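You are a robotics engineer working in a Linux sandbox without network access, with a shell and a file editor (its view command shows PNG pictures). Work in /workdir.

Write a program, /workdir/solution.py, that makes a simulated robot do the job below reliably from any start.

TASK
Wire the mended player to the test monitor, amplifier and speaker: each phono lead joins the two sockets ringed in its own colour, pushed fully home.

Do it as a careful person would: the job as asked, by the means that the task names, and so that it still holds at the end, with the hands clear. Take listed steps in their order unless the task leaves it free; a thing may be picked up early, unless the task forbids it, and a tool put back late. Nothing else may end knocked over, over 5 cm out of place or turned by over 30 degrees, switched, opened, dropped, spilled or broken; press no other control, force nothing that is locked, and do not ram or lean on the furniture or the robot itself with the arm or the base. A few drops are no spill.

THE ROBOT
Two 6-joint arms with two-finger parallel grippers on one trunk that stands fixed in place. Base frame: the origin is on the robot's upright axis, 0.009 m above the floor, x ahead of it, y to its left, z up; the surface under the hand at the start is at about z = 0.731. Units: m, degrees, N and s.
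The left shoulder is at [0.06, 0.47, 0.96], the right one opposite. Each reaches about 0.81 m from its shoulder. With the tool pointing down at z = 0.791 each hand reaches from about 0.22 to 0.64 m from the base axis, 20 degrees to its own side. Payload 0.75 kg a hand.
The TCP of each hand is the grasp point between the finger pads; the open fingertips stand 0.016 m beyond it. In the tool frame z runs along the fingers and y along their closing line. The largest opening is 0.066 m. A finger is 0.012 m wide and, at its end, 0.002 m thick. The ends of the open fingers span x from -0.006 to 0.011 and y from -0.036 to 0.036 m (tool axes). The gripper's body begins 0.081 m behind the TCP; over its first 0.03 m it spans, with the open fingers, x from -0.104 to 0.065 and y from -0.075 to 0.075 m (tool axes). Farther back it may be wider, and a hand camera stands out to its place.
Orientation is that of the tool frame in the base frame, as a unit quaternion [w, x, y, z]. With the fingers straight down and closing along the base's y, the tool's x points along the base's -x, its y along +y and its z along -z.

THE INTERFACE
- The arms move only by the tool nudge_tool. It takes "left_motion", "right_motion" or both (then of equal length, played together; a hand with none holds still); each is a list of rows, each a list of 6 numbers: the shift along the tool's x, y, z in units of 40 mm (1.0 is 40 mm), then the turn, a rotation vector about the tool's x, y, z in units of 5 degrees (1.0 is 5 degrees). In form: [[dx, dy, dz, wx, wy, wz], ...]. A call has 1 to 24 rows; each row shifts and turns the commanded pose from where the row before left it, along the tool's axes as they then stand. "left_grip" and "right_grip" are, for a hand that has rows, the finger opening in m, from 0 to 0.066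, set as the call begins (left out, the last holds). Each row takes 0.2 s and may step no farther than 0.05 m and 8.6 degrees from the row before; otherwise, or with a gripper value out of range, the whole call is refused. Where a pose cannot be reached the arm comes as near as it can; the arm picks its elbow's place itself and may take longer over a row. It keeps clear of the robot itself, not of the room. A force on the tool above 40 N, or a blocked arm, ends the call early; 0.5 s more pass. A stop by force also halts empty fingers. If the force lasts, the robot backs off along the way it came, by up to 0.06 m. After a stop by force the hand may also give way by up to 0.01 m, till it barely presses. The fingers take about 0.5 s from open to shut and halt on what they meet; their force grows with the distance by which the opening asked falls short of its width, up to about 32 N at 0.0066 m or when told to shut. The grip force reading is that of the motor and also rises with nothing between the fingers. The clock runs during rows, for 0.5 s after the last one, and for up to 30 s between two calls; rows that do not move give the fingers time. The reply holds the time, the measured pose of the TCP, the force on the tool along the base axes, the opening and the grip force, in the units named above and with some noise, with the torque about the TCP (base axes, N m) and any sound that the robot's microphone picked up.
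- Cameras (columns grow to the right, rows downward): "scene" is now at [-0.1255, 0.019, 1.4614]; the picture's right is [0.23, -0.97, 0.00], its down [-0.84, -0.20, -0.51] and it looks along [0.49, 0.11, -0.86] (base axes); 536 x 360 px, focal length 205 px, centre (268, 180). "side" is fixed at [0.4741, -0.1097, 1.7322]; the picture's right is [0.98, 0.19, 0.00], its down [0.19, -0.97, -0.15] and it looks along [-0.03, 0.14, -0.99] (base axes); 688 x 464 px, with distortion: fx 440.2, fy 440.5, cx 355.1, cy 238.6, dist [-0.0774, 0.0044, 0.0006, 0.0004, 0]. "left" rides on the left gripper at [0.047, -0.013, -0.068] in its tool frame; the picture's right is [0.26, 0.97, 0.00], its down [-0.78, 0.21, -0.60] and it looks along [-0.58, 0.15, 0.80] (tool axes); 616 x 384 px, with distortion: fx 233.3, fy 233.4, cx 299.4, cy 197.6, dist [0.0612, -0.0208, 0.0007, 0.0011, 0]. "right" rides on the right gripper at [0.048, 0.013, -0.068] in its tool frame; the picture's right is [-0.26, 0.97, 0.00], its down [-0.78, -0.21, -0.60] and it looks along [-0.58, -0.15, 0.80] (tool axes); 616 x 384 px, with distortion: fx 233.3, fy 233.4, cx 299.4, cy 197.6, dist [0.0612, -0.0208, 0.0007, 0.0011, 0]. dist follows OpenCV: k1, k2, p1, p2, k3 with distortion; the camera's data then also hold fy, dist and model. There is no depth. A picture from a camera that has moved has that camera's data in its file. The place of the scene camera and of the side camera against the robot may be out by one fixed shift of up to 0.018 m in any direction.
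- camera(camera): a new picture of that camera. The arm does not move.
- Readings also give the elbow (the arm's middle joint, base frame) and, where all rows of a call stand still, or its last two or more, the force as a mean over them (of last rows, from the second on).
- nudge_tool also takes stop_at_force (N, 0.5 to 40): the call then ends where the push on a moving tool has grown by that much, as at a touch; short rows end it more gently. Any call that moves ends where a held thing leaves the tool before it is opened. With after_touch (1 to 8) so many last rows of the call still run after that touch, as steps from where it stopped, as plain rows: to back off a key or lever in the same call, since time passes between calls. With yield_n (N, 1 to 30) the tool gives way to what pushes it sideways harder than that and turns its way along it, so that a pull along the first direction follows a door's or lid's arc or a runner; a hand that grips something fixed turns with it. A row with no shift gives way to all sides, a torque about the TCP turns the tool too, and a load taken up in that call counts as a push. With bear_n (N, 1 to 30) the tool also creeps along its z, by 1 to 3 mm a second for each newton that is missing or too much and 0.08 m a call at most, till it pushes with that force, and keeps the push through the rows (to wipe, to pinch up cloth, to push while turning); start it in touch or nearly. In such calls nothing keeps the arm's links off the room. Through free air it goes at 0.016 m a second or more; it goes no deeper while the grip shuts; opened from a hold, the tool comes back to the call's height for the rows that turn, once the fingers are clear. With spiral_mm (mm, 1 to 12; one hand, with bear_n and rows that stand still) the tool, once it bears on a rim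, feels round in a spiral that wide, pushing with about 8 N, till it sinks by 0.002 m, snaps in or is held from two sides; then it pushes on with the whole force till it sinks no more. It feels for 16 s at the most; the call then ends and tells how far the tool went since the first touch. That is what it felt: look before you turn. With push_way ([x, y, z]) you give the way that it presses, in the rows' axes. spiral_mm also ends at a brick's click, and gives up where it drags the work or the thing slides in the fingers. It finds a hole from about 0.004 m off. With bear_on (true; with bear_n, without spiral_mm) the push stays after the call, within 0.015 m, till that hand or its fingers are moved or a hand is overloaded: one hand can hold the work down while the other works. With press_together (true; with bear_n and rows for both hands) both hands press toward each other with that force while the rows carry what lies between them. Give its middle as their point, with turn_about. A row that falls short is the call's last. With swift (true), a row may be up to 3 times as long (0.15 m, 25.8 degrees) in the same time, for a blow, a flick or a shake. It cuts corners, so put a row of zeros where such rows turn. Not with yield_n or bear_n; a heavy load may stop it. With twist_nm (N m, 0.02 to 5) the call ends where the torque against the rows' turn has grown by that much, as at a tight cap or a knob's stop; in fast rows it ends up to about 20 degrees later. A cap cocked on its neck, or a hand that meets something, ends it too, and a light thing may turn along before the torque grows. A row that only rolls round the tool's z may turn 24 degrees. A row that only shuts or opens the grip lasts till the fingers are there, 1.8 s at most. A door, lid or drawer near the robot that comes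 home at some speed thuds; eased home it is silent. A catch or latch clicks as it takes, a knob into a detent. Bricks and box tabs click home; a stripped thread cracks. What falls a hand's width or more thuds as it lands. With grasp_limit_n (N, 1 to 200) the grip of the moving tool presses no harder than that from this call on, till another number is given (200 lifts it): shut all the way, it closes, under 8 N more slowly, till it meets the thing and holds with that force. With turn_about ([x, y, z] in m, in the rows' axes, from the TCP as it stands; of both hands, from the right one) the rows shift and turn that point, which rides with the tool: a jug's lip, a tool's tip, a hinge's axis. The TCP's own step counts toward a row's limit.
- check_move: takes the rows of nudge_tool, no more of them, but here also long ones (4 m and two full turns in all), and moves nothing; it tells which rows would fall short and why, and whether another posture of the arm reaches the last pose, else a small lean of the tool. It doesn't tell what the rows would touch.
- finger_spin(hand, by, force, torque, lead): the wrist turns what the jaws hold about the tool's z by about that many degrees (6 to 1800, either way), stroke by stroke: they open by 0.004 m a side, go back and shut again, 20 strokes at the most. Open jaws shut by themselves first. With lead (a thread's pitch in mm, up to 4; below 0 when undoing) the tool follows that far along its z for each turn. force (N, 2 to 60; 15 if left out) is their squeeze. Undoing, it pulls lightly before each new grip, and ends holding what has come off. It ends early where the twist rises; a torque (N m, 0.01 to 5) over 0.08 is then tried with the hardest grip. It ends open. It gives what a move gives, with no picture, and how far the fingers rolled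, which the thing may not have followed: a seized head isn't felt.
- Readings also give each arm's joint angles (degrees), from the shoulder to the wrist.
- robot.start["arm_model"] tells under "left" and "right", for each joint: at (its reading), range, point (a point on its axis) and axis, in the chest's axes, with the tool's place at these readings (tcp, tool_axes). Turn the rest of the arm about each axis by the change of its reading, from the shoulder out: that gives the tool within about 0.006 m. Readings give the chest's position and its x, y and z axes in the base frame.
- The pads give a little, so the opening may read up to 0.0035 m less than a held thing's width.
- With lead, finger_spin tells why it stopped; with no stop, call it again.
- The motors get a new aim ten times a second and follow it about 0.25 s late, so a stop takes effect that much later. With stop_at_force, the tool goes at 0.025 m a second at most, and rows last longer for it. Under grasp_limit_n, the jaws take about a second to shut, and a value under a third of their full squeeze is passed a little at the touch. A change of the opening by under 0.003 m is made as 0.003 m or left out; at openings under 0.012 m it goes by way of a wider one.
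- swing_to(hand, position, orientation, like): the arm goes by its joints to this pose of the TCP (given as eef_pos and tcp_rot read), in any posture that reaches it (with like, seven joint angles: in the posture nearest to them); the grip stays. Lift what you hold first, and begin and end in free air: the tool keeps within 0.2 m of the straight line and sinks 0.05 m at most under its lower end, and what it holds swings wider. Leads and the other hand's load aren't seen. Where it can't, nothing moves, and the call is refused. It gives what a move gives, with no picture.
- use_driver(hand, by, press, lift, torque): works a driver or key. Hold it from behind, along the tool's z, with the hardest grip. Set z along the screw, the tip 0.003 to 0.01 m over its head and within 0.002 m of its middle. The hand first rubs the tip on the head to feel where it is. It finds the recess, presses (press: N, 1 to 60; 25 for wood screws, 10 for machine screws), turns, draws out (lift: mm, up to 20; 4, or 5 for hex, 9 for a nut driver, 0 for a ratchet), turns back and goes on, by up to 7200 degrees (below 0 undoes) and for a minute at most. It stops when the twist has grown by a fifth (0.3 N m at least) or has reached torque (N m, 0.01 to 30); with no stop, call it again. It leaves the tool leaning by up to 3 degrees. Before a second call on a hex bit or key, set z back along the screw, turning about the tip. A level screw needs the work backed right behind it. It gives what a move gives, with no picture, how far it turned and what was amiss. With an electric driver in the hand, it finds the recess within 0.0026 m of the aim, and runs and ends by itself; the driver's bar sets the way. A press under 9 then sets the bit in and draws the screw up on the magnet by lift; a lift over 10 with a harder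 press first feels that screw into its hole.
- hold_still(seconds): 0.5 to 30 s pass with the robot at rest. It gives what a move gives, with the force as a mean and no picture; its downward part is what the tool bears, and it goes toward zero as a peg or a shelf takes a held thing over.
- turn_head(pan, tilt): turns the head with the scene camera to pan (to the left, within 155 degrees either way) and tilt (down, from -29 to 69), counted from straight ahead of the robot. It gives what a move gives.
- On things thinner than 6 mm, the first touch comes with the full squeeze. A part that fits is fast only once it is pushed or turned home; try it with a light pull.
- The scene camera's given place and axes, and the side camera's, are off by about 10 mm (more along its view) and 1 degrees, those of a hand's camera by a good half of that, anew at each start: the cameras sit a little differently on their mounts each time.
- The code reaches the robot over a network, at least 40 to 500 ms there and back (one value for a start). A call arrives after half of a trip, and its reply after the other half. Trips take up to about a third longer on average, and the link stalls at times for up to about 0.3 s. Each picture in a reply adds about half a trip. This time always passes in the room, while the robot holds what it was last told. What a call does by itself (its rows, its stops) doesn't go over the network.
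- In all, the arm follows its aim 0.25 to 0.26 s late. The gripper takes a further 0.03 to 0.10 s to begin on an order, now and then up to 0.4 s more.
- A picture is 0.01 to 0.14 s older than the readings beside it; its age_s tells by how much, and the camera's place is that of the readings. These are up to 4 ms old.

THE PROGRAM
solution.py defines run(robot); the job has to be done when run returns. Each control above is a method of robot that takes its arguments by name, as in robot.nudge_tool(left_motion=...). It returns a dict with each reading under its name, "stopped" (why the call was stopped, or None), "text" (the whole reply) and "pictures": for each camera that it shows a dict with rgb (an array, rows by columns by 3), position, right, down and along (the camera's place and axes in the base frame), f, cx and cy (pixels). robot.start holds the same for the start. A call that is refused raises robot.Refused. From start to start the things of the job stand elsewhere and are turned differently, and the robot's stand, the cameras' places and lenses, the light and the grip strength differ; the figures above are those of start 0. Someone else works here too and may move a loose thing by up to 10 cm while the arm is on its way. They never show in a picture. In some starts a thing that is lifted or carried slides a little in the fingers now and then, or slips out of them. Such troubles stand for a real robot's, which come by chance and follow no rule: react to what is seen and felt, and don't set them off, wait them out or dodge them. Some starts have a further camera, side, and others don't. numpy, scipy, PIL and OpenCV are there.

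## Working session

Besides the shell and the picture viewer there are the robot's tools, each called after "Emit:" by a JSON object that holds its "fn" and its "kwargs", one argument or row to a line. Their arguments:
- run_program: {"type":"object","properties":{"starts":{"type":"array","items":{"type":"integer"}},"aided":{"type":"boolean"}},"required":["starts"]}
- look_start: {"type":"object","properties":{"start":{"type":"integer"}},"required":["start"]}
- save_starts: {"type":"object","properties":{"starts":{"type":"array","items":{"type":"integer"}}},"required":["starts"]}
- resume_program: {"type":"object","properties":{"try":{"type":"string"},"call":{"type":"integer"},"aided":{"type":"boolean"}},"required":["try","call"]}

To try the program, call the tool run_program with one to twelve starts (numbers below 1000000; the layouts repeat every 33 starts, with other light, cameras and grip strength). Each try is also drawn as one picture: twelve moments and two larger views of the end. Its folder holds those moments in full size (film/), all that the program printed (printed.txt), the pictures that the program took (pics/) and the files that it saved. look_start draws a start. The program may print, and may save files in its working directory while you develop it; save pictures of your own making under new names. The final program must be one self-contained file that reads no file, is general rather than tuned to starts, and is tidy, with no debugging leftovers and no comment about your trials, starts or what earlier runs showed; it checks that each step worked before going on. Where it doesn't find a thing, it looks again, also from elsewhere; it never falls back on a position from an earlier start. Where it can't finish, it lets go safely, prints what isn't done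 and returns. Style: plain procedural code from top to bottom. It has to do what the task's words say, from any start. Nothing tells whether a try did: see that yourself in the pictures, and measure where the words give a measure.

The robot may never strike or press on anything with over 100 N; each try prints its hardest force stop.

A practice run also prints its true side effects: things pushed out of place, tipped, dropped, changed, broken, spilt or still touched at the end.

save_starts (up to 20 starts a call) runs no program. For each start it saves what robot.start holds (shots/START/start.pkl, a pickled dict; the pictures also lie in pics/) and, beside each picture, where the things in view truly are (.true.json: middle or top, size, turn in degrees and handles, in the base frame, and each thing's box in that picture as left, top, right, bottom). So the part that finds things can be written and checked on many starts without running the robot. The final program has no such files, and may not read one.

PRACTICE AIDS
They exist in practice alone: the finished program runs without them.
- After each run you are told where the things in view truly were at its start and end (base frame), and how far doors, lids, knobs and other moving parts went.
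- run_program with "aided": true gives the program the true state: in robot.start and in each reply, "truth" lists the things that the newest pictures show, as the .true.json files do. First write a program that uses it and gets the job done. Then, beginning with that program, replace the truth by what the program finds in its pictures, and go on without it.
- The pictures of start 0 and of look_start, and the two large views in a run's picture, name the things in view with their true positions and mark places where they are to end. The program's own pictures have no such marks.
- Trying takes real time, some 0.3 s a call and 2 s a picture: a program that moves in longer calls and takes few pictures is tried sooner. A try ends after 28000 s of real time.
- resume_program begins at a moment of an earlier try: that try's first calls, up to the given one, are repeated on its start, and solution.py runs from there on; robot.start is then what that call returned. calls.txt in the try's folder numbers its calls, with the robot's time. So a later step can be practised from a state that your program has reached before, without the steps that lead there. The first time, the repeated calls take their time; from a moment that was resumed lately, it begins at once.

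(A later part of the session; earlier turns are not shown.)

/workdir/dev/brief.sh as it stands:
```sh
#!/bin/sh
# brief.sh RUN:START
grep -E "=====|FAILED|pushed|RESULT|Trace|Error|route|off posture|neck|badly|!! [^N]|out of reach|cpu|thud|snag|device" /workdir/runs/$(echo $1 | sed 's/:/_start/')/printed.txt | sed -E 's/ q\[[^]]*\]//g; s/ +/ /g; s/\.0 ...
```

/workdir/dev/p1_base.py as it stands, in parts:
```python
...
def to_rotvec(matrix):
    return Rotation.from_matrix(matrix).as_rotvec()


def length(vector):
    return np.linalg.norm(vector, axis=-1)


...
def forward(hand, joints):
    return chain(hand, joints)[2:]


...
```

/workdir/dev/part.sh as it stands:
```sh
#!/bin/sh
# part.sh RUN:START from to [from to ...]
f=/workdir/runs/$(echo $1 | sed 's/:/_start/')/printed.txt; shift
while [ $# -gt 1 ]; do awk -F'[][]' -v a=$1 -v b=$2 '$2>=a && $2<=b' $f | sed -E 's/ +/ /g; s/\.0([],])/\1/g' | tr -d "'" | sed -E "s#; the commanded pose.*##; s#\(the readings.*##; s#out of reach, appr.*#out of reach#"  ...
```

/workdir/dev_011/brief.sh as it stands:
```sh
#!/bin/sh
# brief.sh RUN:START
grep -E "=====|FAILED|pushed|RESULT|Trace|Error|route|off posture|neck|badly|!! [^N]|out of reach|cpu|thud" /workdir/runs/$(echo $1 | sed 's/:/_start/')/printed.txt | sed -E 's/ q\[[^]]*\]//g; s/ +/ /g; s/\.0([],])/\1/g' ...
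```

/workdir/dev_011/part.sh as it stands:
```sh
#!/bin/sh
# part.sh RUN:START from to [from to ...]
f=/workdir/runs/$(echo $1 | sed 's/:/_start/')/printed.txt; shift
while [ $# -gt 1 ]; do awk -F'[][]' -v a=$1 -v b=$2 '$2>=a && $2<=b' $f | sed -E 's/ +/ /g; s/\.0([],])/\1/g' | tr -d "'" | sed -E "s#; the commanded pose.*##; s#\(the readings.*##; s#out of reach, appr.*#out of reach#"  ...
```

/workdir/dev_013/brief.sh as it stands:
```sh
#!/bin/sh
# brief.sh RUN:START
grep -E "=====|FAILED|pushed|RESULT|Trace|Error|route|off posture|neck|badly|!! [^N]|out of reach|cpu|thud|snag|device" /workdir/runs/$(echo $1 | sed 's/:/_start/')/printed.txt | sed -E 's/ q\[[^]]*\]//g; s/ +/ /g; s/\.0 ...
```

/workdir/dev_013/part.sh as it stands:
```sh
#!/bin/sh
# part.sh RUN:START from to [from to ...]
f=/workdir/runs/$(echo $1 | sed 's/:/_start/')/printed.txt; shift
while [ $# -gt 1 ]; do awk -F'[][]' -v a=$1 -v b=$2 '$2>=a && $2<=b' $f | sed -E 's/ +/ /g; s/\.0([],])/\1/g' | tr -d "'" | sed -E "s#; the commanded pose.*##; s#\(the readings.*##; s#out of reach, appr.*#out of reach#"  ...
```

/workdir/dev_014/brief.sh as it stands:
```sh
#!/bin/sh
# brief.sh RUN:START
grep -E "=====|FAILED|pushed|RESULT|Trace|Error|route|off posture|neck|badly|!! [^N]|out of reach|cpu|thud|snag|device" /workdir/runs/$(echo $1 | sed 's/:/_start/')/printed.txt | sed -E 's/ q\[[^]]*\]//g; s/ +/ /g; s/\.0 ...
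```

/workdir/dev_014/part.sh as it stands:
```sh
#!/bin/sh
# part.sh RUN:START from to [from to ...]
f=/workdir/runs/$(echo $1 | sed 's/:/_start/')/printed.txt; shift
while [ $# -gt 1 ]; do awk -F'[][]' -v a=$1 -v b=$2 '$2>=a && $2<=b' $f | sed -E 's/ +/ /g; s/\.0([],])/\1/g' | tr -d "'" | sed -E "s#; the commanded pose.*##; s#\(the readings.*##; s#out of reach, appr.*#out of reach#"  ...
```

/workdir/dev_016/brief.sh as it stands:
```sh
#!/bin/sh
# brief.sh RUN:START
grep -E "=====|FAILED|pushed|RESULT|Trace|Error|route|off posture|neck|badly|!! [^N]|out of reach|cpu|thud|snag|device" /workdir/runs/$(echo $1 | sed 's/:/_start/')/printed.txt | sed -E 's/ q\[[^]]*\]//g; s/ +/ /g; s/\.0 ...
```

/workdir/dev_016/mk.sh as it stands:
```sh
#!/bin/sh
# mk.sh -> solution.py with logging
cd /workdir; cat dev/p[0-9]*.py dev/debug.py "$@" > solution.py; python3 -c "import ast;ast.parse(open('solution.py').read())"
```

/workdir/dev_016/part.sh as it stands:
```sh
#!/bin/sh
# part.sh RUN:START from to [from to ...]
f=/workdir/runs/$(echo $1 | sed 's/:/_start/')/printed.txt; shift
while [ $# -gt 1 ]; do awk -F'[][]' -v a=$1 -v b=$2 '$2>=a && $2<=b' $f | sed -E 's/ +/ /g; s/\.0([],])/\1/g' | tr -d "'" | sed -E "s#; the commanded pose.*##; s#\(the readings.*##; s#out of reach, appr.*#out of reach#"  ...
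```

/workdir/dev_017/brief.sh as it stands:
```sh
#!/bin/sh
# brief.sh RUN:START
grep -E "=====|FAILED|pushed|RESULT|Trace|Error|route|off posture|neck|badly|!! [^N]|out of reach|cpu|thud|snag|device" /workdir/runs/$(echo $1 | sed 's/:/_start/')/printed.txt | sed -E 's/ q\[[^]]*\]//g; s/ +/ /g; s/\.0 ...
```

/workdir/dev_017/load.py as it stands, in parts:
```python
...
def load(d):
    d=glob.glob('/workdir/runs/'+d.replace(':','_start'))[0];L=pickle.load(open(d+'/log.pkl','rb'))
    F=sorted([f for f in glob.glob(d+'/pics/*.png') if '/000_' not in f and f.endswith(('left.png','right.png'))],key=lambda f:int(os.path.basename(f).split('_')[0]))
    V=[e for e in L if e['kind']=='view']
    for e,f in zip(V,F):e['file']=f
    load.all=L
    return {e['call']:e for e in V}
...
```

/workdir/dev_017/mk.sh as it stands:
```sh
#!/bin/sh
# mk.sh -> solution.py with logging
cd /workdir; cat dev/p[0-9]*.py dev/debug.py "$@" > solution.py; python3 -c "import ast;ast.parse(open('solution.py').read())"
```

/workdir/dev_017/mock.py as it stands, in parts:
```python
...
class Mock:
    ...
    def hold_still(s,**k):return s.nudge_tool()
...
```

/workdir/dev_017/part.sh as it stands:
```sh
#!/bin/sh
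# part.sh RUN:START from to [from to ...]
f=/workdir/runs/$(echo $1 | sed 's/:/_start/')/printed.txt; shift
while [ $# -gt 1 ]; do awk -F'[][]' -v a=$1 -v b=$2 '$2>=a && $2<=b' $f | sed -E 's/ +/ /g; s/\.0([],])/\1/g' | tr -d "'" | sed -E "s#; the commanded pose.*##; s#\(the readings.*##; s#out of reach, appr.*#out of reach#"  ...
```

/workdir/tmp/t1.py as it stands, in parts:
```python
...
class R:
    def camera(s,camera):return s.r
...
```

```bash
cd /workdir && for s in 29 35 37 39 44 54; do echo "=== $s"; sh dev/brief.sh 017:$s 110 | awk '/out of reach/{n++; next} {if(n) print "   oor x" n; n=0; print}' | grep -B3 -E "FAILED|snag|badly|device|route" | grep -v "^--" | grep -v "home$"; done
```

```text
=== 29
[46] ===== right 15/0/0 c0.0 (red, [425, -98], 106) -> DRAW
[111] device 3 [ 5.8 15.7 -4.3] 2
[111] device 2 [-9. 16.6 -5.5] 6
[229] ===== right 35/-15/0 c0.2 (red, [414, -298], 98) -> right 35/None/0 c0.6 5
[318] ===== right 43/15/0 c0.2 (blue, [255, -60], 106) -> right 43/None/0 c0.7 7
[319] route right [np.float64(0.4), np.float64(0.57), np.float64(1.23), np.float64(0.83), np.float64(1.3), np.
   oor x1
[599] ===== left 35/0/0 c0.0 (white, [423, 147], -98) -> left 35/None/0 c0.6 2
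[641] FAILED push
=== 35
[503] ===== right 35/-15/0 c0.2 (white, [378, 33], 107) -> right 35/None/0 c0.6 4
[586] ===== left 35/0/0 c0.0 (white, [339, 86], -132) -> left 35/None/0 c0.6 2
[626] device 1 [ 2.8 -2.3 2.5] 1
[629] FAILED push
=== 37
[46] ===== right 43/-20/0 c0.3 (red, [417, -18], 101) -> DRAW
[106] ===== left 0/0/0 c0.0 (white, [429, 126], -124) -> DRAW
[164] device 0 [-12.4 -18.5 1.9] 3
[820] ===== left 43/0/0 c0.0 (yellow, [311, 172], -82) -> left 43/None/0 c0.7 0
   oor x3
[826] FAILED pick
=== 39
[78] ===== left 43/55/10 c4.8 (white, [417, -162], -123) -> DRAW
[93] !! stopped in row 4 (left hand): the held thing left the tool; the commanded pose is now the measured one
[96] FAILED pick
[405] ===== right 43/0/0 c0.0 (blue, [297, -147], 82) -> right 43/None/0 c0.8 6
   oor x3
[411] FAILED pick
[565] ===== right -20/180/0 c0.0 (blue, [304, -161], 91) -> right -20/180/0 c0.0 (blue, [351, -167], 90)
[616] ===== right 43/0/0 c0.0 (blue, [348, -169], 90) -> right 43/None/0 c0.9 7
   oor x3
[622] FAILED pick
   oor x1
[653] ===== right -20/180/0 c0.0 (blue, [348, -169], 90) -> right -20/180/0 c0.0 (blue, [311, -163], 90)
   oor x3
[659] FAILED pick
[665] device 2 [ 4.8 -0.5 4. ] 1
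[688] ===== right -20/-20/0 c0.3 (blue, [348, -168], 90) -> right -20/0/0 c0.0 (blue, [311, -163], 90)
[713] device 2 [-4.5 -0.2 -3.2] 1
   oor x1
[824] ===== right 0/180/0 c0.0 (white, [454, -186], -123) -> right 0/180/0 c0.0 (white, [369, -188], -90)
[874] ===== right 27/-15/0 c0.2 (red, [445, -300], 80) -> right 27/None/0 c1.0 5
[900] device 1 [-12. -15. 6.3] 1
[954] ===== right 35/15/0 c0.3 (white, [370, -189], -109) -> right 35/None/0 c0.7 2
[1027] !! stopped in row 5 (right hand): the arm was blocked; the commanded pose is now the measured one [stop
[1028] pushed 40 10.045 24.249 [-1.8 -2. 0.9] stuck
[1032] device 1 [ 3.4 12.3 -5.6] 1
=== 44
[78] ===== left 30/20/10 c1.5 (yellow, [428, -50], -109) -> DRAW
[132] device 1 [-11. -15.6 5.5] 6
[184] ===== right 43/0/0 c0.0 (blue, [334, -127], 125) -> right 43/None/12 c1.1 7
   oor x3
[190] FAILED pick
[344] ===== right 43/0/0 c0.0 (blue, [316, -138], 117) -> right 43/None/12 c1.1 7
   oor x3
[350] FAILED pick
[671] ===== left 15/20/10 c1.3 (white, [441, 114], -86) -> left 15/0/0 c0.0 (white, [330, 66], 30)
[709] ===== left 43/-15/0 c0.3 (yellow, [297, -20], -70) -> left 43/None/0 c0.7 0
   oor x3
[715] FAILED pick
=== 54
[89] off posture [ 20.8 -3.1 157.9 -118.7 27.7 149.1] [ 28.2 -3.8 155.3 -103.2 30. 139. ]
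[92] off posture [ 28. 3.8 140.6 -74.3 17.9 100.4] [ 32.5 3.6 137.6 -65.7 21.7 94.8]
[95] off posture [ 7.9 -2.2 139.4 46.1 23.7 -73.2] [ 13.2 -2.7 137.4 37.9 22.8 -60.8]
[96] device 2 [-22.8 23.7 -8.3] 4
[97] off posture [ 50.3 25.1 91.1 -0.3 64.7 -40.1] [ 52. 27.2 84.2 0. 68.5 -38. ]
[101] off posture [ 13.8 -31.4 133.5 -3.6 63.2 15.1] [ 20.4 -29. 130.2 -5.7 64.8 22.2]
[105] device 1 [-1.8 7.7 -1.9] 1
[105] ===== left 43/30/0 c0.7 (yellow, [339, -79], -64) -> left 43/None/0 c0.7 0
[153] pushed 16 -7.605 14.011 [-10.7 -1.3 -6.3] missed
[156] FAILED push
[337] off posture [ 50.2 25. 90.7 -0.1 65.2 -39.5] [ 52. 27.2 84.2 0. 68.5 -38. ]
[340] ===== right 43/0/0 c0.0 (blue, [340, -246], 70) -> right 43/None/0 c0.8 7
   oor x3
[346] FAILED pick
   oor x4
[380] ===== right 43/15/0 c0.2 (blue, [300, -230], 68) -> right 43/None/0 c0.7 7
   oor x3
[386] FAILED pick
[581] ===== right 15/180/0 c0.0 (red, [389, -186], 111) -> right 15/180/0 c0.0 (red, [347, -345], 90)
[636] ===== right 27/15/0 c1.0 (white, [386, -87], -93) -> right 27/None/0 c0.9 4
[720] device 3 [-0.4 -0.8 -2.8] 1
[1041] ===== right 0/0/0 c0.0 (blue, [300, -230], 69) -> right 0/0/0 c0.0 (blue, [353, -245], 60)
[1067] ===== right 43/0/0 c0.1 (blue, [355, -241], 55) -> right 43/None/0 c0.7 7
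   oor x3
[1073] FAILED pick
```

```bash
cd /workdir && sh dev/part.sh 017:54 44 158 | cut -c1-170
```

```text
[45] scan 8 of 8 r(426,-156,115 u0.14) b(341,-246,69) r(385,-174,114) w(412,-13,-107) y(300,-98,-63) y(339,-79,-63) b(300,-230,68) w(454,-26,-107 c0.3)
[45] ===== right -20/0/0 c0.0 q[ 49 47 77 -20 66 -56] (red, [426, -156], 115) -> DRAW
[50] look 1 [-0.5 -0.1 0.5] 6.731 [ 0.1 0. -0.2] 1.0 1.0 0.107 0.028
[54] look 1 [ 0.1 -0.3 1.7] 8.457 [ 0.1 0. -0.4] 0.969 0.984 -0.084 0.017
[55] at 0.013 [0.5 0.2 0.7] [-5.6 -7.1 2. ]
[57] at 0 [ 0.7 -0.5 0. ] [ 0.5 -0.6 1.8]
[58] look 0 [-0. -0.2 -0.1] 8.354 [ 0.2 0.1 -1.2] 0.969 0.938 -0.103 0.017
[58] at 0 [ 0.5 -0.5 0.2] [ 0.5 -0.6 1.8]
[59] shut 10.9 [1.7 0.6 2.6]
[61] held [3.1 0.6 1.2] [ 1.7 0.1 -4.4] 0.8 -0.764 7
[64] draw 0.18 [0.5 6. 9.3] [ 11.5 0.4 -10.1]
[65] draw 0.2 [ 0.6 7.8 10.3] [ 10.7 0.6 -11.2]
[66] draw 0.22 [ 0.4 8.8 12. ] [ 7.9 0.9 -14. ]
[67] draw 0.24 [ 1.8 9.5 13.9] [ 7.7 -1.5 -15.1]
[68] draw 0.26 [ 1. 9.5 16.7] [ 4.1 -1.9 -16.9]
[69] draw 0.28 [ 1.9 9.8 19.6] [ 6.8 -1.5 -18.4]
[70] draw 0.3 [ 1.5 9.4 19.5] [ 5.9 -2.3 -17.4]
[71] draw 0.32 [ 0.2 8. 21.6] [ 6.2 -2. -19. ]
[72] draw 0.34 [ 2.8 -0.3 -1.5] [ 0.8 -0.5 -3.1]
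[73] draw 0.36 [ 4. 0.4 -1.4] [ 0.9 -1. -4.1]
[74] draw 0.38 [ 2.5 -0.1 -0.5] [ 0.4 -1. -4.6]
[85] !! None ["right hand out of reach
[89] off posture [ 20.8 -3.1 157.9 -118.7 27.7 149.1] [ 28.2 -3.8 155.3 -103.2 30. 139. ]
[92] off posture [ 28. 3.8 140.6 -74.3 17.9 100.4] [ 32.5 3.6 137.6 -65.7 21.7 94.8]
[95] off posture [ 7.9 -2.2 139.4 46.1 23.7 -73.2] [ 13.2 -2.7 137.4 37.9 22.8 -60.8]
[96] device 2 [-22.8 23.7 -8.3] 4
[97] off posture [ 50.3 25.1 91.1 -0.3 64.7 -40.1] [ 52. 27.2 84.2 0. 68.5 -38. ]
[101] off posture [ 13.8 -31.4 133.5 -3.6 63.2 15.1] [ 20.4 -29. 130.2 -5.7 64.8 22.2]
[105] device 1 [-1.8 7.7 -1.9] 1
[105] scan 8 of 8 r(389,-186,111 u0.18) w(412,-12,-108) b(341,-246,70) y(339,-79,-64) b(300,-230,70) y(300,-98,-64) r(370,-271,61 u0.14) w(454,-26,-108 c0.4)
[105] ===== left 43/30/0 c0.7 q[-71 49 82 64 27 -91] (yellow, [339, -79], -64) -> left 43/None/0 c0.7 q[ -47 32 110 80 30 -116] 0
[109] look 1 [ 0.7 -0. -0. ] 6.172 [ 0.1 0.1 -0.5] 1.0 1.0 0.742 0.028
[115] look 1 [-1.4 0.8 1.4] 7.533 [0.1 0.1 0.2] 1.0 1.0 0.399 0.03
[115] at 0.013 [ 0.1 0.5 -0.1] [0.1 0.1 0.3]
[116] at 0 [ 0.6 0.6 -0.3] [-1.6 5. 5.1]
[117] look 0 [-0.4 0.2 0.4] 7.897 [0.1 0. 0.2] 0.969 0.979 0.225 0.03
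[117] at 0 [ 1. 1. -0.7] [-1.6 5. 5.1]
[118] shut 10.9 [-0.8 3.9 5.4]
[120] held [-1.5 -0.2 -0.6] [0.7 1.5 0.8] 0.727 0.201 7
[127] ring [-0.9 0. 0.5] 48 3
[130] held [ 0. -0.2 0.4] [-1.1 -0.5 -1.1] 0.762 0.302 7
[133] ring [-0.2 -0. -0. ]
[153] pushed 16 -7.605 14.011 [-10.7 -1.3 -6.3] missed
[155] missed
[156] FAILED push
```

```bash
cd /workdir && grep -E "^\[85\]" runs/017_start54/printed.txt | cut -c1-900; sed -n 74,92p runs/017_start54/calls.txt | tr '\n' ';'; cat > tmp/t91.py <<'E'
exec(open('dev/load.py').read())
E=load('017:54')
for e in load.all:
    if 76<=e['call']<=102 or 335<e['call']<400:
        a=e['arm']['right'];print(e['call'],e['kind'],np.degrees(a['aim']).round(1),np.degrees(a['joints']).round(1),((a['command'][0]-a['tcp'])*1000).round(1),np.degrees(to_rotvec(a['command'][1]@a['axes'].T)).round(1))
E
python3 tmp/t91.py | head -30; grep -l "off posture" runs/01[4-7]*/printed.txt
```

```text
[85]   !! None ["right hand out of reach, approached as far as the arm can: row 1 (row 1: the arm can't take that pose from this posture; short by 0.0 m and 3.0 degrees)"]
74 156.7 s nudge_tool;75 159.5 s nudge_tool;76 162.0 s nudge_tool;77 163.0 s nudge_tool;78 164.0 s nudge_tool;79 165.0 s nudge_tool;80 167.4 s nudge_tool;81 169.2 s nudge_tool;82 170.6 s nudge_tool;83 171.8 s nudge_tool;84 173.0 s nudge_tool;85 174.9 s nudge_tool;86 177.0 s hold_still;87 178.8 s nudge_tool;88 184.2 s nudge_tool;89 187.2 s nudge_tool;90 188.9 s nudge_tool;91 189.0 s camera;92 193.0 s nudge_tool;76 leg [ 31.   -9.7 115.8  -0.6  48.6  -6.5] [ 31.2  -9.4 115.9  -0.6  48.6  -6.3] [2.2 2.1 1.4] [-0.1 -0.2  0.4]
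77 leg [ 31.9  -1.4 113.7  -2.4  53.  -10.5] [ 32.1  -1.4 114.   -2.2  52.9 -10.1] [ 2.7  1.8 -0.6] [-0.5 -0.   0.7]
78 leg [ 32.9   8.1 110.6  -4.2  57.5 -14.4] [ 33.    8.1 110.8  -4.1  57.4 -14.3] [ 1.8  2.6 -1.5] [-0.3  0.1  0.6]
79 leg [ 34.   18.4 106.3  -6.   61.9 -18.4] [ 34.1  18.6 106.2  -5.9  61.9 -18.1] [ 1.   1.2 -1.5] [-0.2  0.1  0.7]
80 leg [ 35.1  29.2 100.9  -7.8  66.4 -22.4] [ 35.3  29.8 100.2  -7.7  66.6 -22.2] [-0.6 -0.1 -1.3] [-0.1  0.1  0.7]
91 view [  27.8   -3.7  155.4 -102.2   27.7  136.5] [  20.4   -3.   158.  -116.9   25.6  146.2] [ 0.5 23.4 10.1] [-0.2 -0.3  0.2]
93 view [ 32.2   3.7 137.6 -64.8  19.4  92.3] [ 27.6   3.9 140.7 -73.4  15.7  97.9] [ 3.  27.9  9.8] [-0.1 -0.3  0.6]
96 view [ 12.8  -2.6 137.5  38.8  20.6 -63.3] [  7.5  -2.1 139.4  47.   21.5 -75.7] [ 0.8 21.3 10.8] [-0.3 -0.3 -0.1]
98 view [ 51.6  27.3  84.3   0.9  66.3 -40.4] [ 49.9  25.2  91.1   0.7  62.4 -42.5] [ 1.1 29.  12.3] [ 0.5 -0.1 -0.1]
100 view [ 38.2  10.4 110.8   0.9  56.7 -53.9] [ 35.3   9.2 115.    1.   54.1 -56.7] [ 0.7 21.5 12.8] [ 0.5 -0.3 -0.1]
338 view [ 51.6  27.3  84.3   0.9  66.3 -40.4] [ 49.8  25.   90.8   0.8  63.  -42. ] [ 0.4 29.3  9.8] [ 0.6 -0.2  0.6]
340 view [ 38.2  10.4 110.8   0.9  56.7 -53.9] [ 35.    8.6 115.5   0.9  53.9 -57. ] [ 1.4 24.2 11.8] [ 0.5 -0.2 -0.1]
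357 view [ 38.2  10.4 110.8   0.9  56.7 -53.9] [ 38.2  11.1 110.6   0.9  56.9 -54.4] [ 3.3 -0.   2.1] [ 0.4 -0.3 -0.8]
360 view [ 20.  -28.9 130.3  -4.8  62.6  19.7] [ 20.4 -29.6 130.7  -4.8  62.6  19.6] [ 0.7 -3.3 -0.1] [-0.   0.  -0.9]
362 view [ 20.  -28.9 130.3  -4.8  62.6  19.7] [ 20.4 -29.6 130.7  -4.8  62.6  19.6] [ 0.7 -3.3 -0.1] [-0.   0.  -0.9]
365 view [ 20.  -28.9 130.3  -4.8  62.6  19.7] [ 20.4 -29.6 130.7  -4.8  62.6  19.6] [ 0.7 -3.3 -0.1] [-0.   0.  -0.9]
367 view [ 20.  -28.9 130.3  -4.8  62.6  19.7] [ 20.4 -29.6 130.7  -4.8  62.6  19.6] [ 0.7 -3.3 -0.1] [-0.   0.  -0.9]
369 view [ 20.  -28.9 130.3  -4.8  62.6  19.7] [ 20.4 -29.6 130.7  -4.8  62.6  19.6] [ 0.7 -3.3 -0.1] [-0.   0.  -0.9]
371 view [ 20.  -28.9 130.3  -4.8  62.6  19.7] [ 20.4 -29.6 130.7  -4.8  62.6  19.6] [ 0.7 -3.3 -0.1] [-0.   0.  -0.9]
374 view [52.  39.8 63.   8.9 81.3 48.6] [52.5 40.1 63.5  8.5 81.8 48.3] [3.2 4.5 1.7] [ 1.  -0.2 -0.7]
376 view [39.5 19.2 98.1  7.7 68.4 34.7] [39.6 19.6 98.4  7.4 68.4 34.8] [ 2.  -1.5  6.6] [ 0.8 -0.7 -0.4]
378 view [  9.2  -0.6 126.2   2.8  62.2   6.2] [  9.6  -0.6 126.1   3.   62.    6.1] [-2.3 -4.7  1. ] [-0.2 -0.1 -0.5]
380 view [ 16.9  -0.6 125.5   0.9  53.  -75.2] [ 17.6  -0.3 125.6   1.   53.  -75.4] [ 4.5 -1.4  0.6] [-0.1 -0.3 -0.4]
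397 view [ 38.2  10.4 110.8   0.9  56.7 -53.9] [ 38.1  11.3 110.1   0.8  56.9 -54.3] [ 0.3 -1.1  1. ] [ 0.3 -0.  -0.6]
runs/017_start13/printed.txt
runs/017_start54/printed.txt
```

```bash
cd /workdir && cat > solution.py <<'E'
def run(robot):
    def show(r):
        print([(k, r[k]) for k in ("t", "right_eef_pos", "right_tcp_rot", "right_force", "right_wrist_torque", "right_gripper_width", "right_joint angles")])
    show(robot.start)
    robot.camera(camera="scene")
    robot.camera(camera="right")
    show(robot.hold_still(seconds=1))
E
```

```text
(no output)
```

Emit:
{"fn": "resume_program", "kwargs": {
  "try": "017_start54",
  "call": 84
}}

```text
start 54: the program ran to its end; ended at 175 s after 3 calls; force stops 0; side effects: red phono b is still touched; picture: runs/018_start54/film.png
truly, at the start (base frame, m): yellow phono lead middle [0.259, 0.033, 0.752]; yellow phono plug middle [0.301, -0.1, 0.756], turned 25.0 degrees; yellow phono plug middle [0.34, -0.081, 0.756], turned 22.0 degrees; white phono lead middle [0.433, 0.114, 0.752]; white phono plug middle [0.411, -0.014, 0.756], turned 164.0 degrees; white phono plug middle [0.453, -0.027, 0.756], turned -19.0 degrees; red phono lead middle [0.461, -0.287, 0.752]; red phono plug middle [0.383, -0.171, 0.756], turned 24.0 degrees; red phono plug middle [0.423, -0.153, 0.756], turned -152.0 degrees; blue phono lead middle [0.27, -0.363, 0.752]; blue phono plug middle [0.3, -0.227, 0.756], turned 159.0 degrees; blue phono plug middle [0.341, -0.243, 0.756], turned 159.0 degrees; test amplifier middle [0.571, -0.274, 0.794], turned -94.0 degrees; test speaker middle [0.534, -0.483, 0.851], turned -107.0 degrees; test monitor middle [0.578, 0.214, 0.846], turned -92.0 degrees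; mended player middle [0.587, -0.019, 0.784], turned -94.0 degrees
truly, at the end (base frame, m): yellow phono lead middle [0.259, 0.033, 0.752]; yellow phono plug middle [0.301, -0.1, 0.756], turned 25.0 degrees; yellow phono plug middle [0.34, -0.081, 0.756], turned 22.0 degrees; white phono lead middle [0.433, 0.114, 0.752]; white phono plug middle [0.411, -0.014, 0.756], turned 164.0 degrees; white phono plug middle [0.453, -0.027, 0.756], turned -19.0 degrees; red phono lead middle [0.415, -0.309, 0.78]; red phono plug middle [0.387, -0.183, 0.756], turned -160.0 degrees; red phono plug middle [0.37, -0.281, 0.77], turned -104.0 degrees; blue phono lead middle [0.27, -0.363, 0.752]; blue phono plug middle [0.3, -0.227, 0.756], turned 159.0 degrees; blue phono plug middle [0.341, -0.243, 0.756], turned 159.0 degrees; test amplifier middle [0.548, -0.262, 0.793], turned -102.0 degrees; test speaker middle [0.534, -0.483, 0.851], turned -107.0 degrees; mended player middle [0.586, -0.015, 0.784], turned -96.0 degrees; test monitor middle [0.578, 0.214, 0.846], turned -92.0 degrees
[('t', 173.0), ('right_eef_pos', [0.3703, -0.2721, 0.7844]), ('right_tcp_rot', [-0.134, -0.508, 0.847, -0.076]), ('right_force', [-0.4, 7.6, 8.7]), ('right_wrist_torque', [0.3, -0.03, -0.07]), ('right_gripper_width', 0.0109), ('right_joint angles', [36.4, 31.6, 0.0, 102.7, -8.1, 62.2, -20.7])]
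[('t', 174.9), ('right_eef_pos', [0.3703, -0.2721, 0.7844]), ('right_tcp_rot', [-0.134, -0.508, 0.847, -0.076]), ('right_force', [-0.8, 8.3, 10.3]), ('right_wrist_torque', [0.25, -0.01, -0.06]), ('right_gripper_width', 0.0109), ('right_joint angles', [36.4, 31.6, 0.0, 102.7, -8.1, 62.2, -20.7])]
```

```bash
cd /workdir && ls runs/018_start54/pics runs/018_start54/film; rm -f tmp/a.png; python3 - <<'E'
import cv2,glob,numpy as np
F=sorted(glob.glob('/workdir/runs/018_start54/pics/*.png'))
a=cv2.imread([f for f in F if 'scene' in f][-1]);b=cv2.imread([f for f in F if 'right' in f][-1])
a=cv2.resize(a[60:300,230:536],None,fx=3,fy=3,interpolation=cv2.INTER_CUBIC);b=cv2.resize(b,(918,572))
cv2.imwrite('/workdir/tmp/a.png',np.vstack([a,b]))
E
```

```text
runs/018_start54/film:
00_0s.png
01_19s.png
02_34s.png
03_50s.png
04_69s.png
05_83s.png
06_98s.png
07_116s.png
08_136s.png
09_153s.png
10_171s.png
11_175s.png

runs/018_start54/pics:
106_scene.json
106_scene.png
107_right.json
107_right.png
```

View /workdir/tmp/a.png

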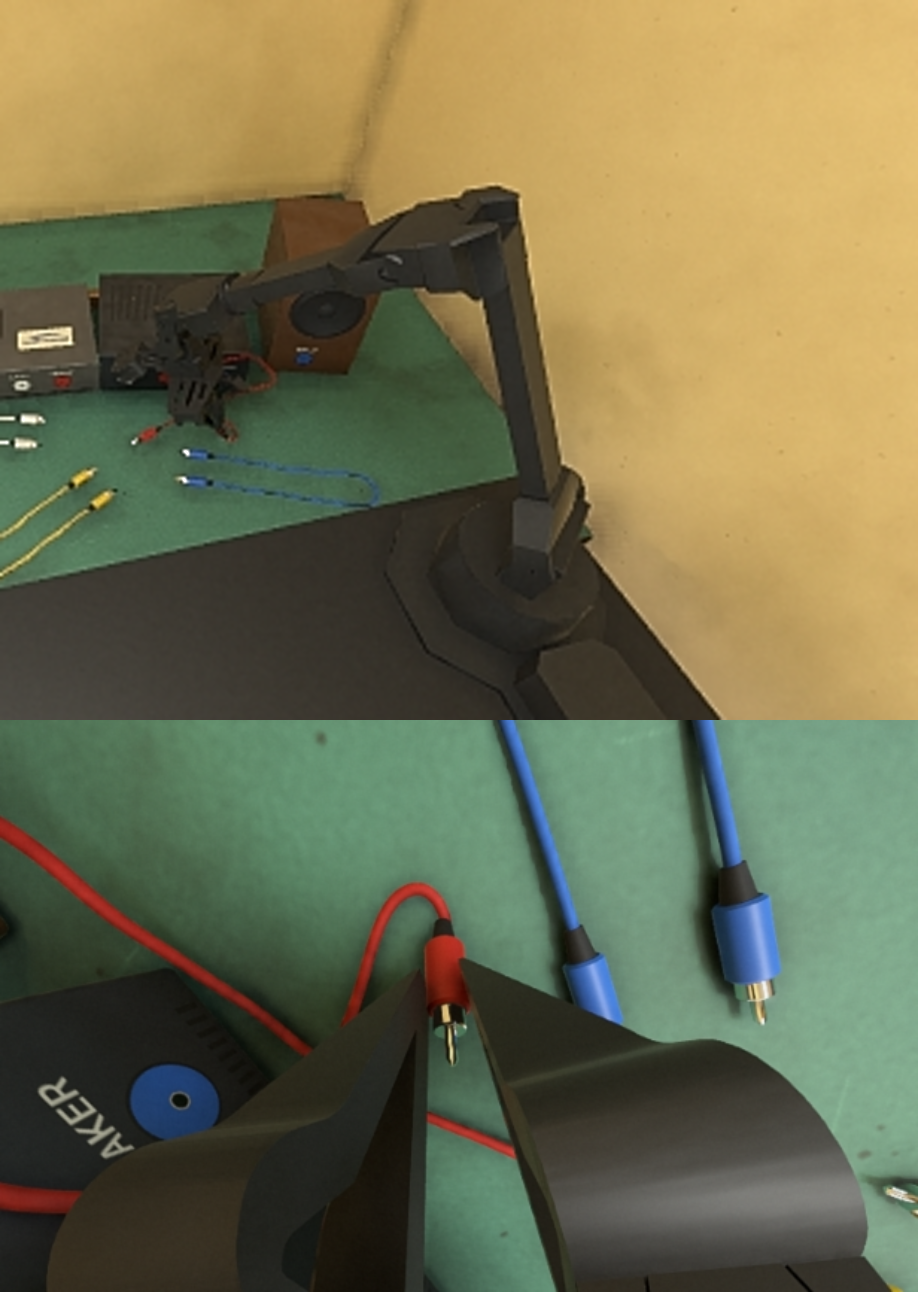

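View /workdir/runs/018_start54/film.png

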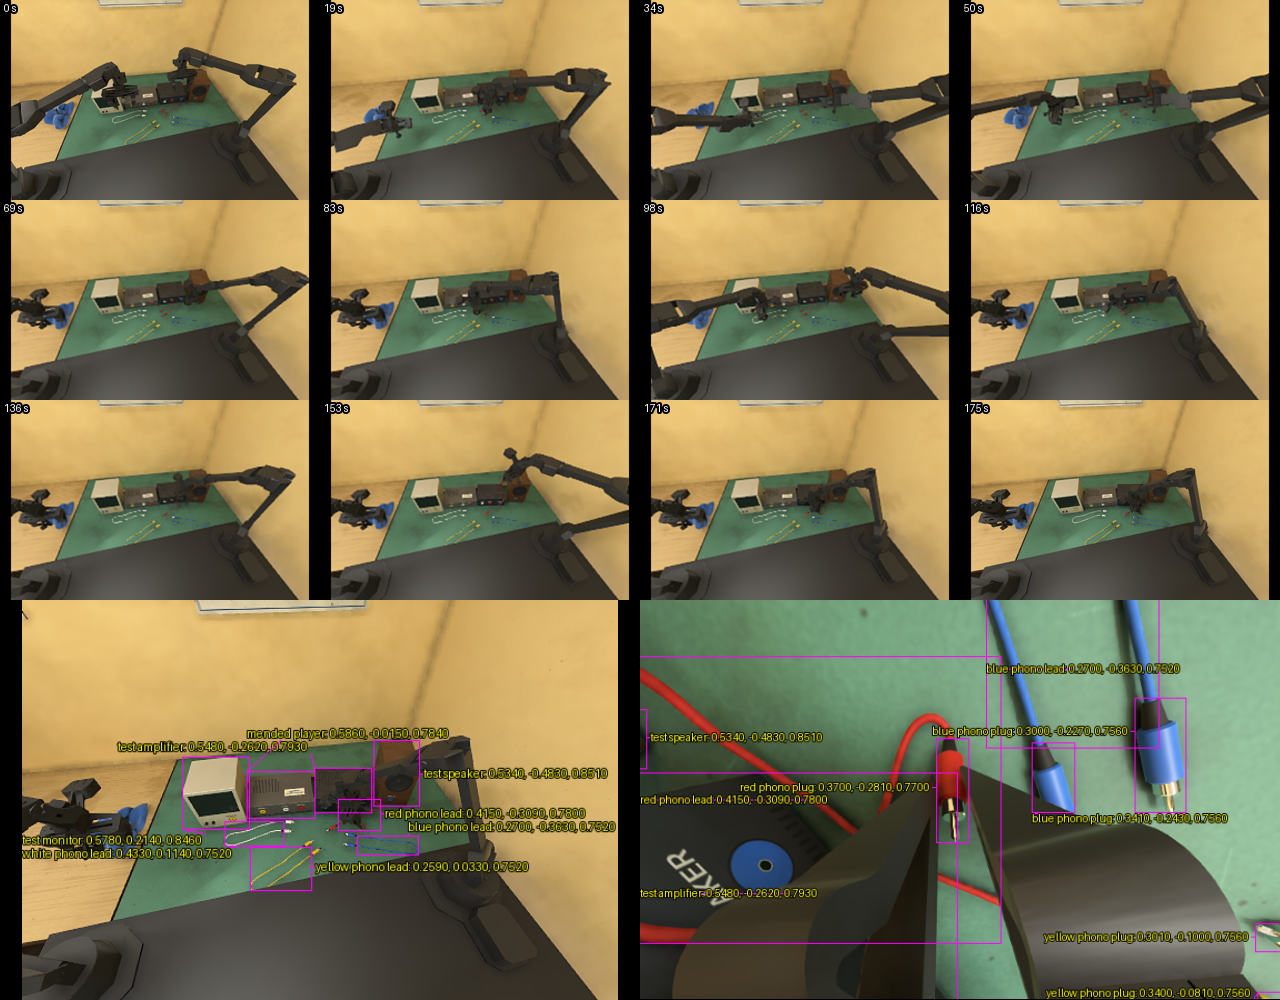

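```bash
cd /workdir && sh dev/mk.sh; cat dev/p5_plan.py; cat > tmp/t92.py <<'E'
exec(open('dev/load.py').read())
import glob
for d in sorted(glob.glob('runs/017_start*')):
    L=pickle.load(open(d+'/log.pkl','rb'));A=[];B=[]
    for e in L:
        if e['kind']=='view':
            h=e['view']['hand'];a=e['arm'][h];l=length(forward(h,a['aim'])[0]-forward(h,a['joints'])[0])*1000
            if e['call']>41:(A if a['opening']>0.06 else B).append((round(l,1),e['call']))
    print(d[5:],np.percentile([a[0] for a in A],[50,90]).round(1),[(float(a),b) for a,b in sorted(A)[-2:]],np.percentile([a[0] for a in B],[50,90]).round(1),[(float(a),b) for a,b in sorted(B)[-3:]])
E
python3 tmp/t92.py
```

```text
# ---------------------------------------------------------------- planning

# Leans of the fingers (degrees) with which a plug can be pushed in, and what each costs.
PUSH_LEANS = {35: 0.0, 43: 0.15, 27: 0.25}
# What it costs to lay a plug down elsewhere first.
DETOUR = 2.9
# The heights through which a trapped lead is drawn out; at the last it hangs free.
DRAW_RISES = np.arange(0.16, 0.57, 0.02)
# The picks and pushes that have failed, and the leads that were moved, have snagged or were drawn out.
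TRIED = {"picks": [], "pushes": [], "moves": [], "snags": [], "draws": []}


def heading_of(axis):
    return np.arctan2(axis[1], axis[0])


def grip_pose(plug, lean, turn, roll):
    """The tool's pose round a lying plug, with the lowest corner of the fingers just off the mat."""
    centre, heading = plug["centre"] - 0.0025 * plug["axis"], heading_of(plug["axis"]) + np.radians(turn)
    axes = tool_axes(heading, lean, roll)
    lowest = ((finger_points(AJAR)[:, :4] - FINGERTIP) @ axes[2]).min()
    down = tool_axes(heading, 0, roll)[:, 2]
    return centre + (BARREL_RADIUS - 0.001 + lowest) * down - axes @ FINGERTIP, axes


def push_options(socket):
    """The ways to stand at a socket with its plug pushed home."""
    place, yaw = socket_pose(socket)
    options = []
    for hand, lean, roll in itertools.product(HANDS, PUSH_LEANS, (0, -12, 12, -24, 24)):
        axes = tool_axes(yaw, lean, roll)
        for cost, joints in reaches(hand, place - 0.016 * direction(yaw) - axes @ FINGERTIP, axes, AJAR):
            cost += PUSH_LEANS[lean] + abs(roll) / 40 + 0.4 * TRIED["pushes"].count((socket, hand, lean))
            options.append(dict(socket=socket, hand=hand, lean=lean, roll=roll, joints=joints, cost=cost))
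    return options


def failed_grips(plug):
    return [grip for centre, grip in TRIED["picks"] if length(centre - plug["centre"]) < 0.02]


def pick_options(plug, grips):
    """The ways to take a lying plug. Fingers that come askew turn it into line as they shut."""
    options = []
    for hand, lean, turn, roll in grips:
        skew = abs((turn + 90) % 180 - 90)
        opening = NARROW + 0.00045 * skew
        for cost, joints in reaches(hand, *grip_pose(plug, lean, turn, roll), opening):
            cost += (skew / 35) ** 2 + abs(roll) / 12 + failed_grips(plug).count((hand, turn))
            options.append(dict(plug=plug, hand=hand, lean=lean, turn=turn, roll=roll, joints=joints,
                                opening=opening, cost=cost))
    return options


def any_picks(plug, ends=(0, 180)):
    """All the ways to take a lying plug, facing its pin or its cord, the best first."""
    turns = np.add.outer(ends, [0, -20, 20, -40, 40, -55, 55]).ravel()
    return sorted(pick_options(plug, itertools.product(HANDS, (43, 30, 15, 0, -20), turns, (0, -10, 10))),
                  key=lambda pick: pick["cost"])


def direct_jobs(plug, pushes, turns=(0, -15, 15, -30, 30)):
    """The ways to take a plug straight to a socket, as (cost, pick, push)."""
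    pushes = [push for push in pushes if SOCKET_COLOUR[push["socket"]] == plug["colour"]]
    grips = dict.fromkeys((push["hand"], push["lean"], turn, 0) for push in pushes for turn in turns)
    return [(pick["cost"] + push["cost"] + swing(pick["joints"], push["joints"]), pick, push)
            for pick in pick_options(plug, grips) for push in pushes
            if (pick["hand"], pick["lean"]) == (push["hand"], push["lean"])]


def covering(plug, plugs, centre, axis):
    """How many other lying plugs this one and its cord would come to cover from a new place."""
    bends = [centre + 0.02 * axis, centre - 0.09 * axis, plug["centre"] - 0.12 * plug["axis"]]
    cord = np.linspace(bends[:2], bends[1:], 20).reshape(-1, 3)
    return sum(np.clip(2 - length((cord - other["centre"])[:, :2]).min() / 0.022, 0, 1)
               for other in plugs if other is not plug)


def blocking(socket, plug):
    """From 0 to 1: how hard a lying plug will be to reach once this socket is filled."""
    place, yaw = socket_pose(socket)
    return np.interp(length((place - 0.035 * direction(yaw) - plug["centre"])[:2]), [0.04, 0.07], [1, 0])


def burying(colour, plugs):
    """A cost for the other leads' plugs that will lie under the lead of this colour once it is plugged in."""
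    ends = [socket for socket in SOCKETS if SOCKET_COLOUR[socket] == colour]
    left, right = (socket_pose(socket)[0][1] for socket in ends)
    return sum(0.5 * (right - 0.03 < plug["centre"][1] < left + 0.03) + 2 * max(blocking(end, plug) for end in ends)
               for plug in plugs if plug["colour"] != colour)


def pushes_for(plug, plugs, pushes):
    """The pushes that suit a plug, each made dearer by the trouble that it leaves to the lead's other end."""
    pushes = [push for push in pushes if SOCKET_COLOUR[push["socket"]] == plug["colour"]]
    others = [job for twin in plugs if twin is not plug for job in direct_jobs(twin, pushes)]
    left = [min([DETOUR + 0.5] + [cost for cost, _, other in others if other["socket"] != push["socket"]]) for push in pushes]
    return [dict(push, cost=push["cost"] + trouble - min(left)) for push, trouble in zip(pushes, left)]


def free_spot(picks, plugs, pushes):
    """Where to lay a plug so that it can be taken straight to a socket, as (cost, pick, spot)."""
    plug = picks[0]["plug"]
    clutter = BENCH["clutter"][length(BENCH["clutter"] - plug["centre"]) > 0.025]
    spots = []
    for out, along in itertools.product(np.arange(0.09, 0.24, 0.02), np.arange(-0.42, 0.24, 0.02)):
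        centre = on_bench(out, along) + BARREL_RADIUS * UP
        room = np.min(length(clutter - centre), initial=0.035)
        if centre[0] > 0.25 and all(length(centre - seat) < 0.32 for seat in seats(plug["colour"])):
            for heading in np.radians(np.arange(-90, 91, 30)):
                cost = (5 * (1 - room / 0.035) + 3 * length(centre - plug["centre"])
                        + 0.25 * abs(wrap(heading - heading_of(plug["axis"])))
                        + 2 * covering(plug, plugs, centre, direction(heading)))
                spots.append((cost, dict(colour=plug["colour"], centre=centre, axis=direction(heading))))
    best = (np.inf, None, None)
    for cost, spot in sorted(spots, key=lambda entry: entry[0]):
        if cost + 0.6 + min(pick["cost"] for pick in picks) > best[0]:
            break
        onward = cheapest(direct_jobs(spot, pushes, turns=[0]))
        if onward and onward[0] < DETOUR:
            for pick in picks:
                for lay in pick_options(spot, [(pick["hand"], pick["lean"], 180 * (pick["turn"] > 90), 0)]):
                    total = cost + 1.5 * onward[0] + pick["cost"] + lay["cost"] + 2 * swing(pick["joints"], lay["joints"])
                    best = cheapest([best, (total, pick, lay)])
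    return best


def open_pushes():
    return [push for socket in SOCKETS if socket not in BENCH["filled"] for push in push_options(socket)]


def over_entry(hand, entry, rise):
    """The tool's pose this far up from where a cord runs under a device, and a little way out from it."""
    back = BENCH["row"][2] + np.pi
    tcp = entry + 0.03 * direction(back) + rise * direction(back, np.radians(77))
    return tcp, tool_axes(heading_of(tcp - SHOULDER[hand]), 10 + 80 * rise)


def cornered(plug):
    """Whether the fingers can't get round a plug. Next to a device one failed pick is enough to tell."""
    return len(failed_grips(plug)) > (gap_to_devices(plug["centre"]) > 0.05) or not any_picks(plug)


def choose_draw(plugs):
    """The pick for a lead that has to be drawn out, because it runs under a device or its other plug is cornered."""
    options = []
    for plug in plugs:
        moves, draws, snags = (TRIED[kind].count(plug["colour"]) for kind in ("moves", "draws", "snags"))
        twin = next((other for other in plugs if other is not plug and other["colour"] == plug["colour"]), None)
        if twin and draws < 2 and cornered(twin):
            if plug["entry"] is None:
                plug["entry"] = twin["centre"]
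        elif plug["entry"] is None or moves and draws >= min(snags, 2):
            continue
        hands = [hand for hand in HANDS
                 if all(reaches(hand, *over_entry(hand, plug["entry"], rise), AJAR) for rise in DRAW_RISES[[0, -1]])]
        shorter = max(twin["run"] - plug["run"], 0) if twin else 0
        options += [(pick["cost"] - pick["lean"] / 100 + 30 * shorter, pick)
                    for pick in any_picks(plug, ends=[0]) if pick["hand"] in hands and len(failed_grips(plug)) < 2]
    return cheapest(options)[1] if options else None


def choose_job(plugs):
    """The next pick and where it leads: a push, or a better place to lie.

    A lead that is begun is finished first, and then comes the one that will bury the fewest plugs."""
    ranked, all_pushes = [], open_pushes()
    for plug in plugs:
        picks, pushes = any_picks(plug), pushes_for(plug, plugs, all_pushes)
        if not picks or not pushes:
            continue
        blocks = [sum(blocking(socket, other) for other in plugs if other is not plug) for socket in SOCKETS]
        covers = [2 * covering(plug, plugs, socket_pose(socket)[0], direction(0)) + 2 * blocks[socket]
                  for socket in SOCKETS]
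        job = cheapest([(cost + covers[push["socket"]], pick, push) for cost, pick, push in direct_jobs(plug, pushes)
                        if cost < DETOUR + picks[0]["cost"] and not plug["awkward"]])
        if job and blocks[job[2]["socket"]] > 0.9 and any(blocking(push["socket"], plug) > 0.9 for push in all_pushes):
            job = None
        rank = (burying(plug["colour"], plugs) - 2 * len(seats(plug["colour"])) + 3 * gap_to_devices(plug["centre"])
                + plug["crowded"] + len(failed_grips(plug)))
        ranked.append((rank + (covers[job[2]["socket"]] if job else 0.5), job, picks, pushes))
    for _, job, picks, pushes in sorted(ranked, key=lambda entry: entry[0]):
        if not job:
            varied = {(pick["hand"], pick["lean"], pick["turn"] > 90, pick["joints"][4] > 0): pick
                      for pick in picks[::-1] if pick["cost"] < picks[0]["cost"] + 1.5}
            job = free_spot(list(varied.values()), plugs, pushes)
        if job[1]:
            return job[1:]
    return None, None
017_start13 [4.3 6.5] [(10.5, 42), (17.1, 890)] [4.8 9. ] [(11.9, 58), (13.4, 61), (18.7, 64)]
017_start17 [4.  6.2] [(8.1, 263), (8.1, 1113)] [5.2 8.8] [(11.9, 208), (12.0, 194), (12.1, 259)]
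017_start26 [5.4 7.7] [(8.3, 815), (8.3, 818)] [6.5 9.4] [(12.5, 664), (12.7, 800), (13.0, 61)]
017_start29 [3.7 6.9] [(8.2, 726), (9.4, 894)] [ 5.8 10.7] [(12.5, 822), (12.7, 818), (12.7, 843)]
017_start35 [2.5 3.6] [(5.8, 878), (5.9, 712)] [2.7 5.5] [(6.4, 708), (6.5, 622), (6.6, 664)]
017_start37 [2.9 5.2] [(6.0, 660), (6.3, 468)] [3.7 6.4] [(8.0, 682), (8.6, 122), (9.0, 379)]
017_start39 [3.7 6.4] [(8.4, 1278), (8.5, 276)] [3.7 7. ] [(8.1, 968), (8.4, 582), (9.4, 971)]
017_start41 [4.1 7.6] [(10.3, 1145), (11.7, 562)] [ 5.1 11.8] [(14.5, 493), (15.2, 403), (16.8, 558)]
017_start44 [2.9 5.5] [(7.4, 843), (7.6, 1163)] [6.1 8.4] [(9.7, 791), (9.9, 602), (11.0, 93)]
017_start54 [3.8 8.3] [(29.5, 338), (30.8, 98)] [4. 8.] [(10.1, 434), (10.6, 985), (10.8, 437)]
017_start64 [3.4 5.4] [(6.3, 768), (6.6, 760)] [3.8 6.2] [(7.5, 392), (8.1, 63), (8.2, 231)]
017_start7 [4.4 9.3] [(10.2, 337), (10.5, 260)] [ 4.3 10. ] [(12.8, 301), (13.0, 296), (13.9, 333)]
```

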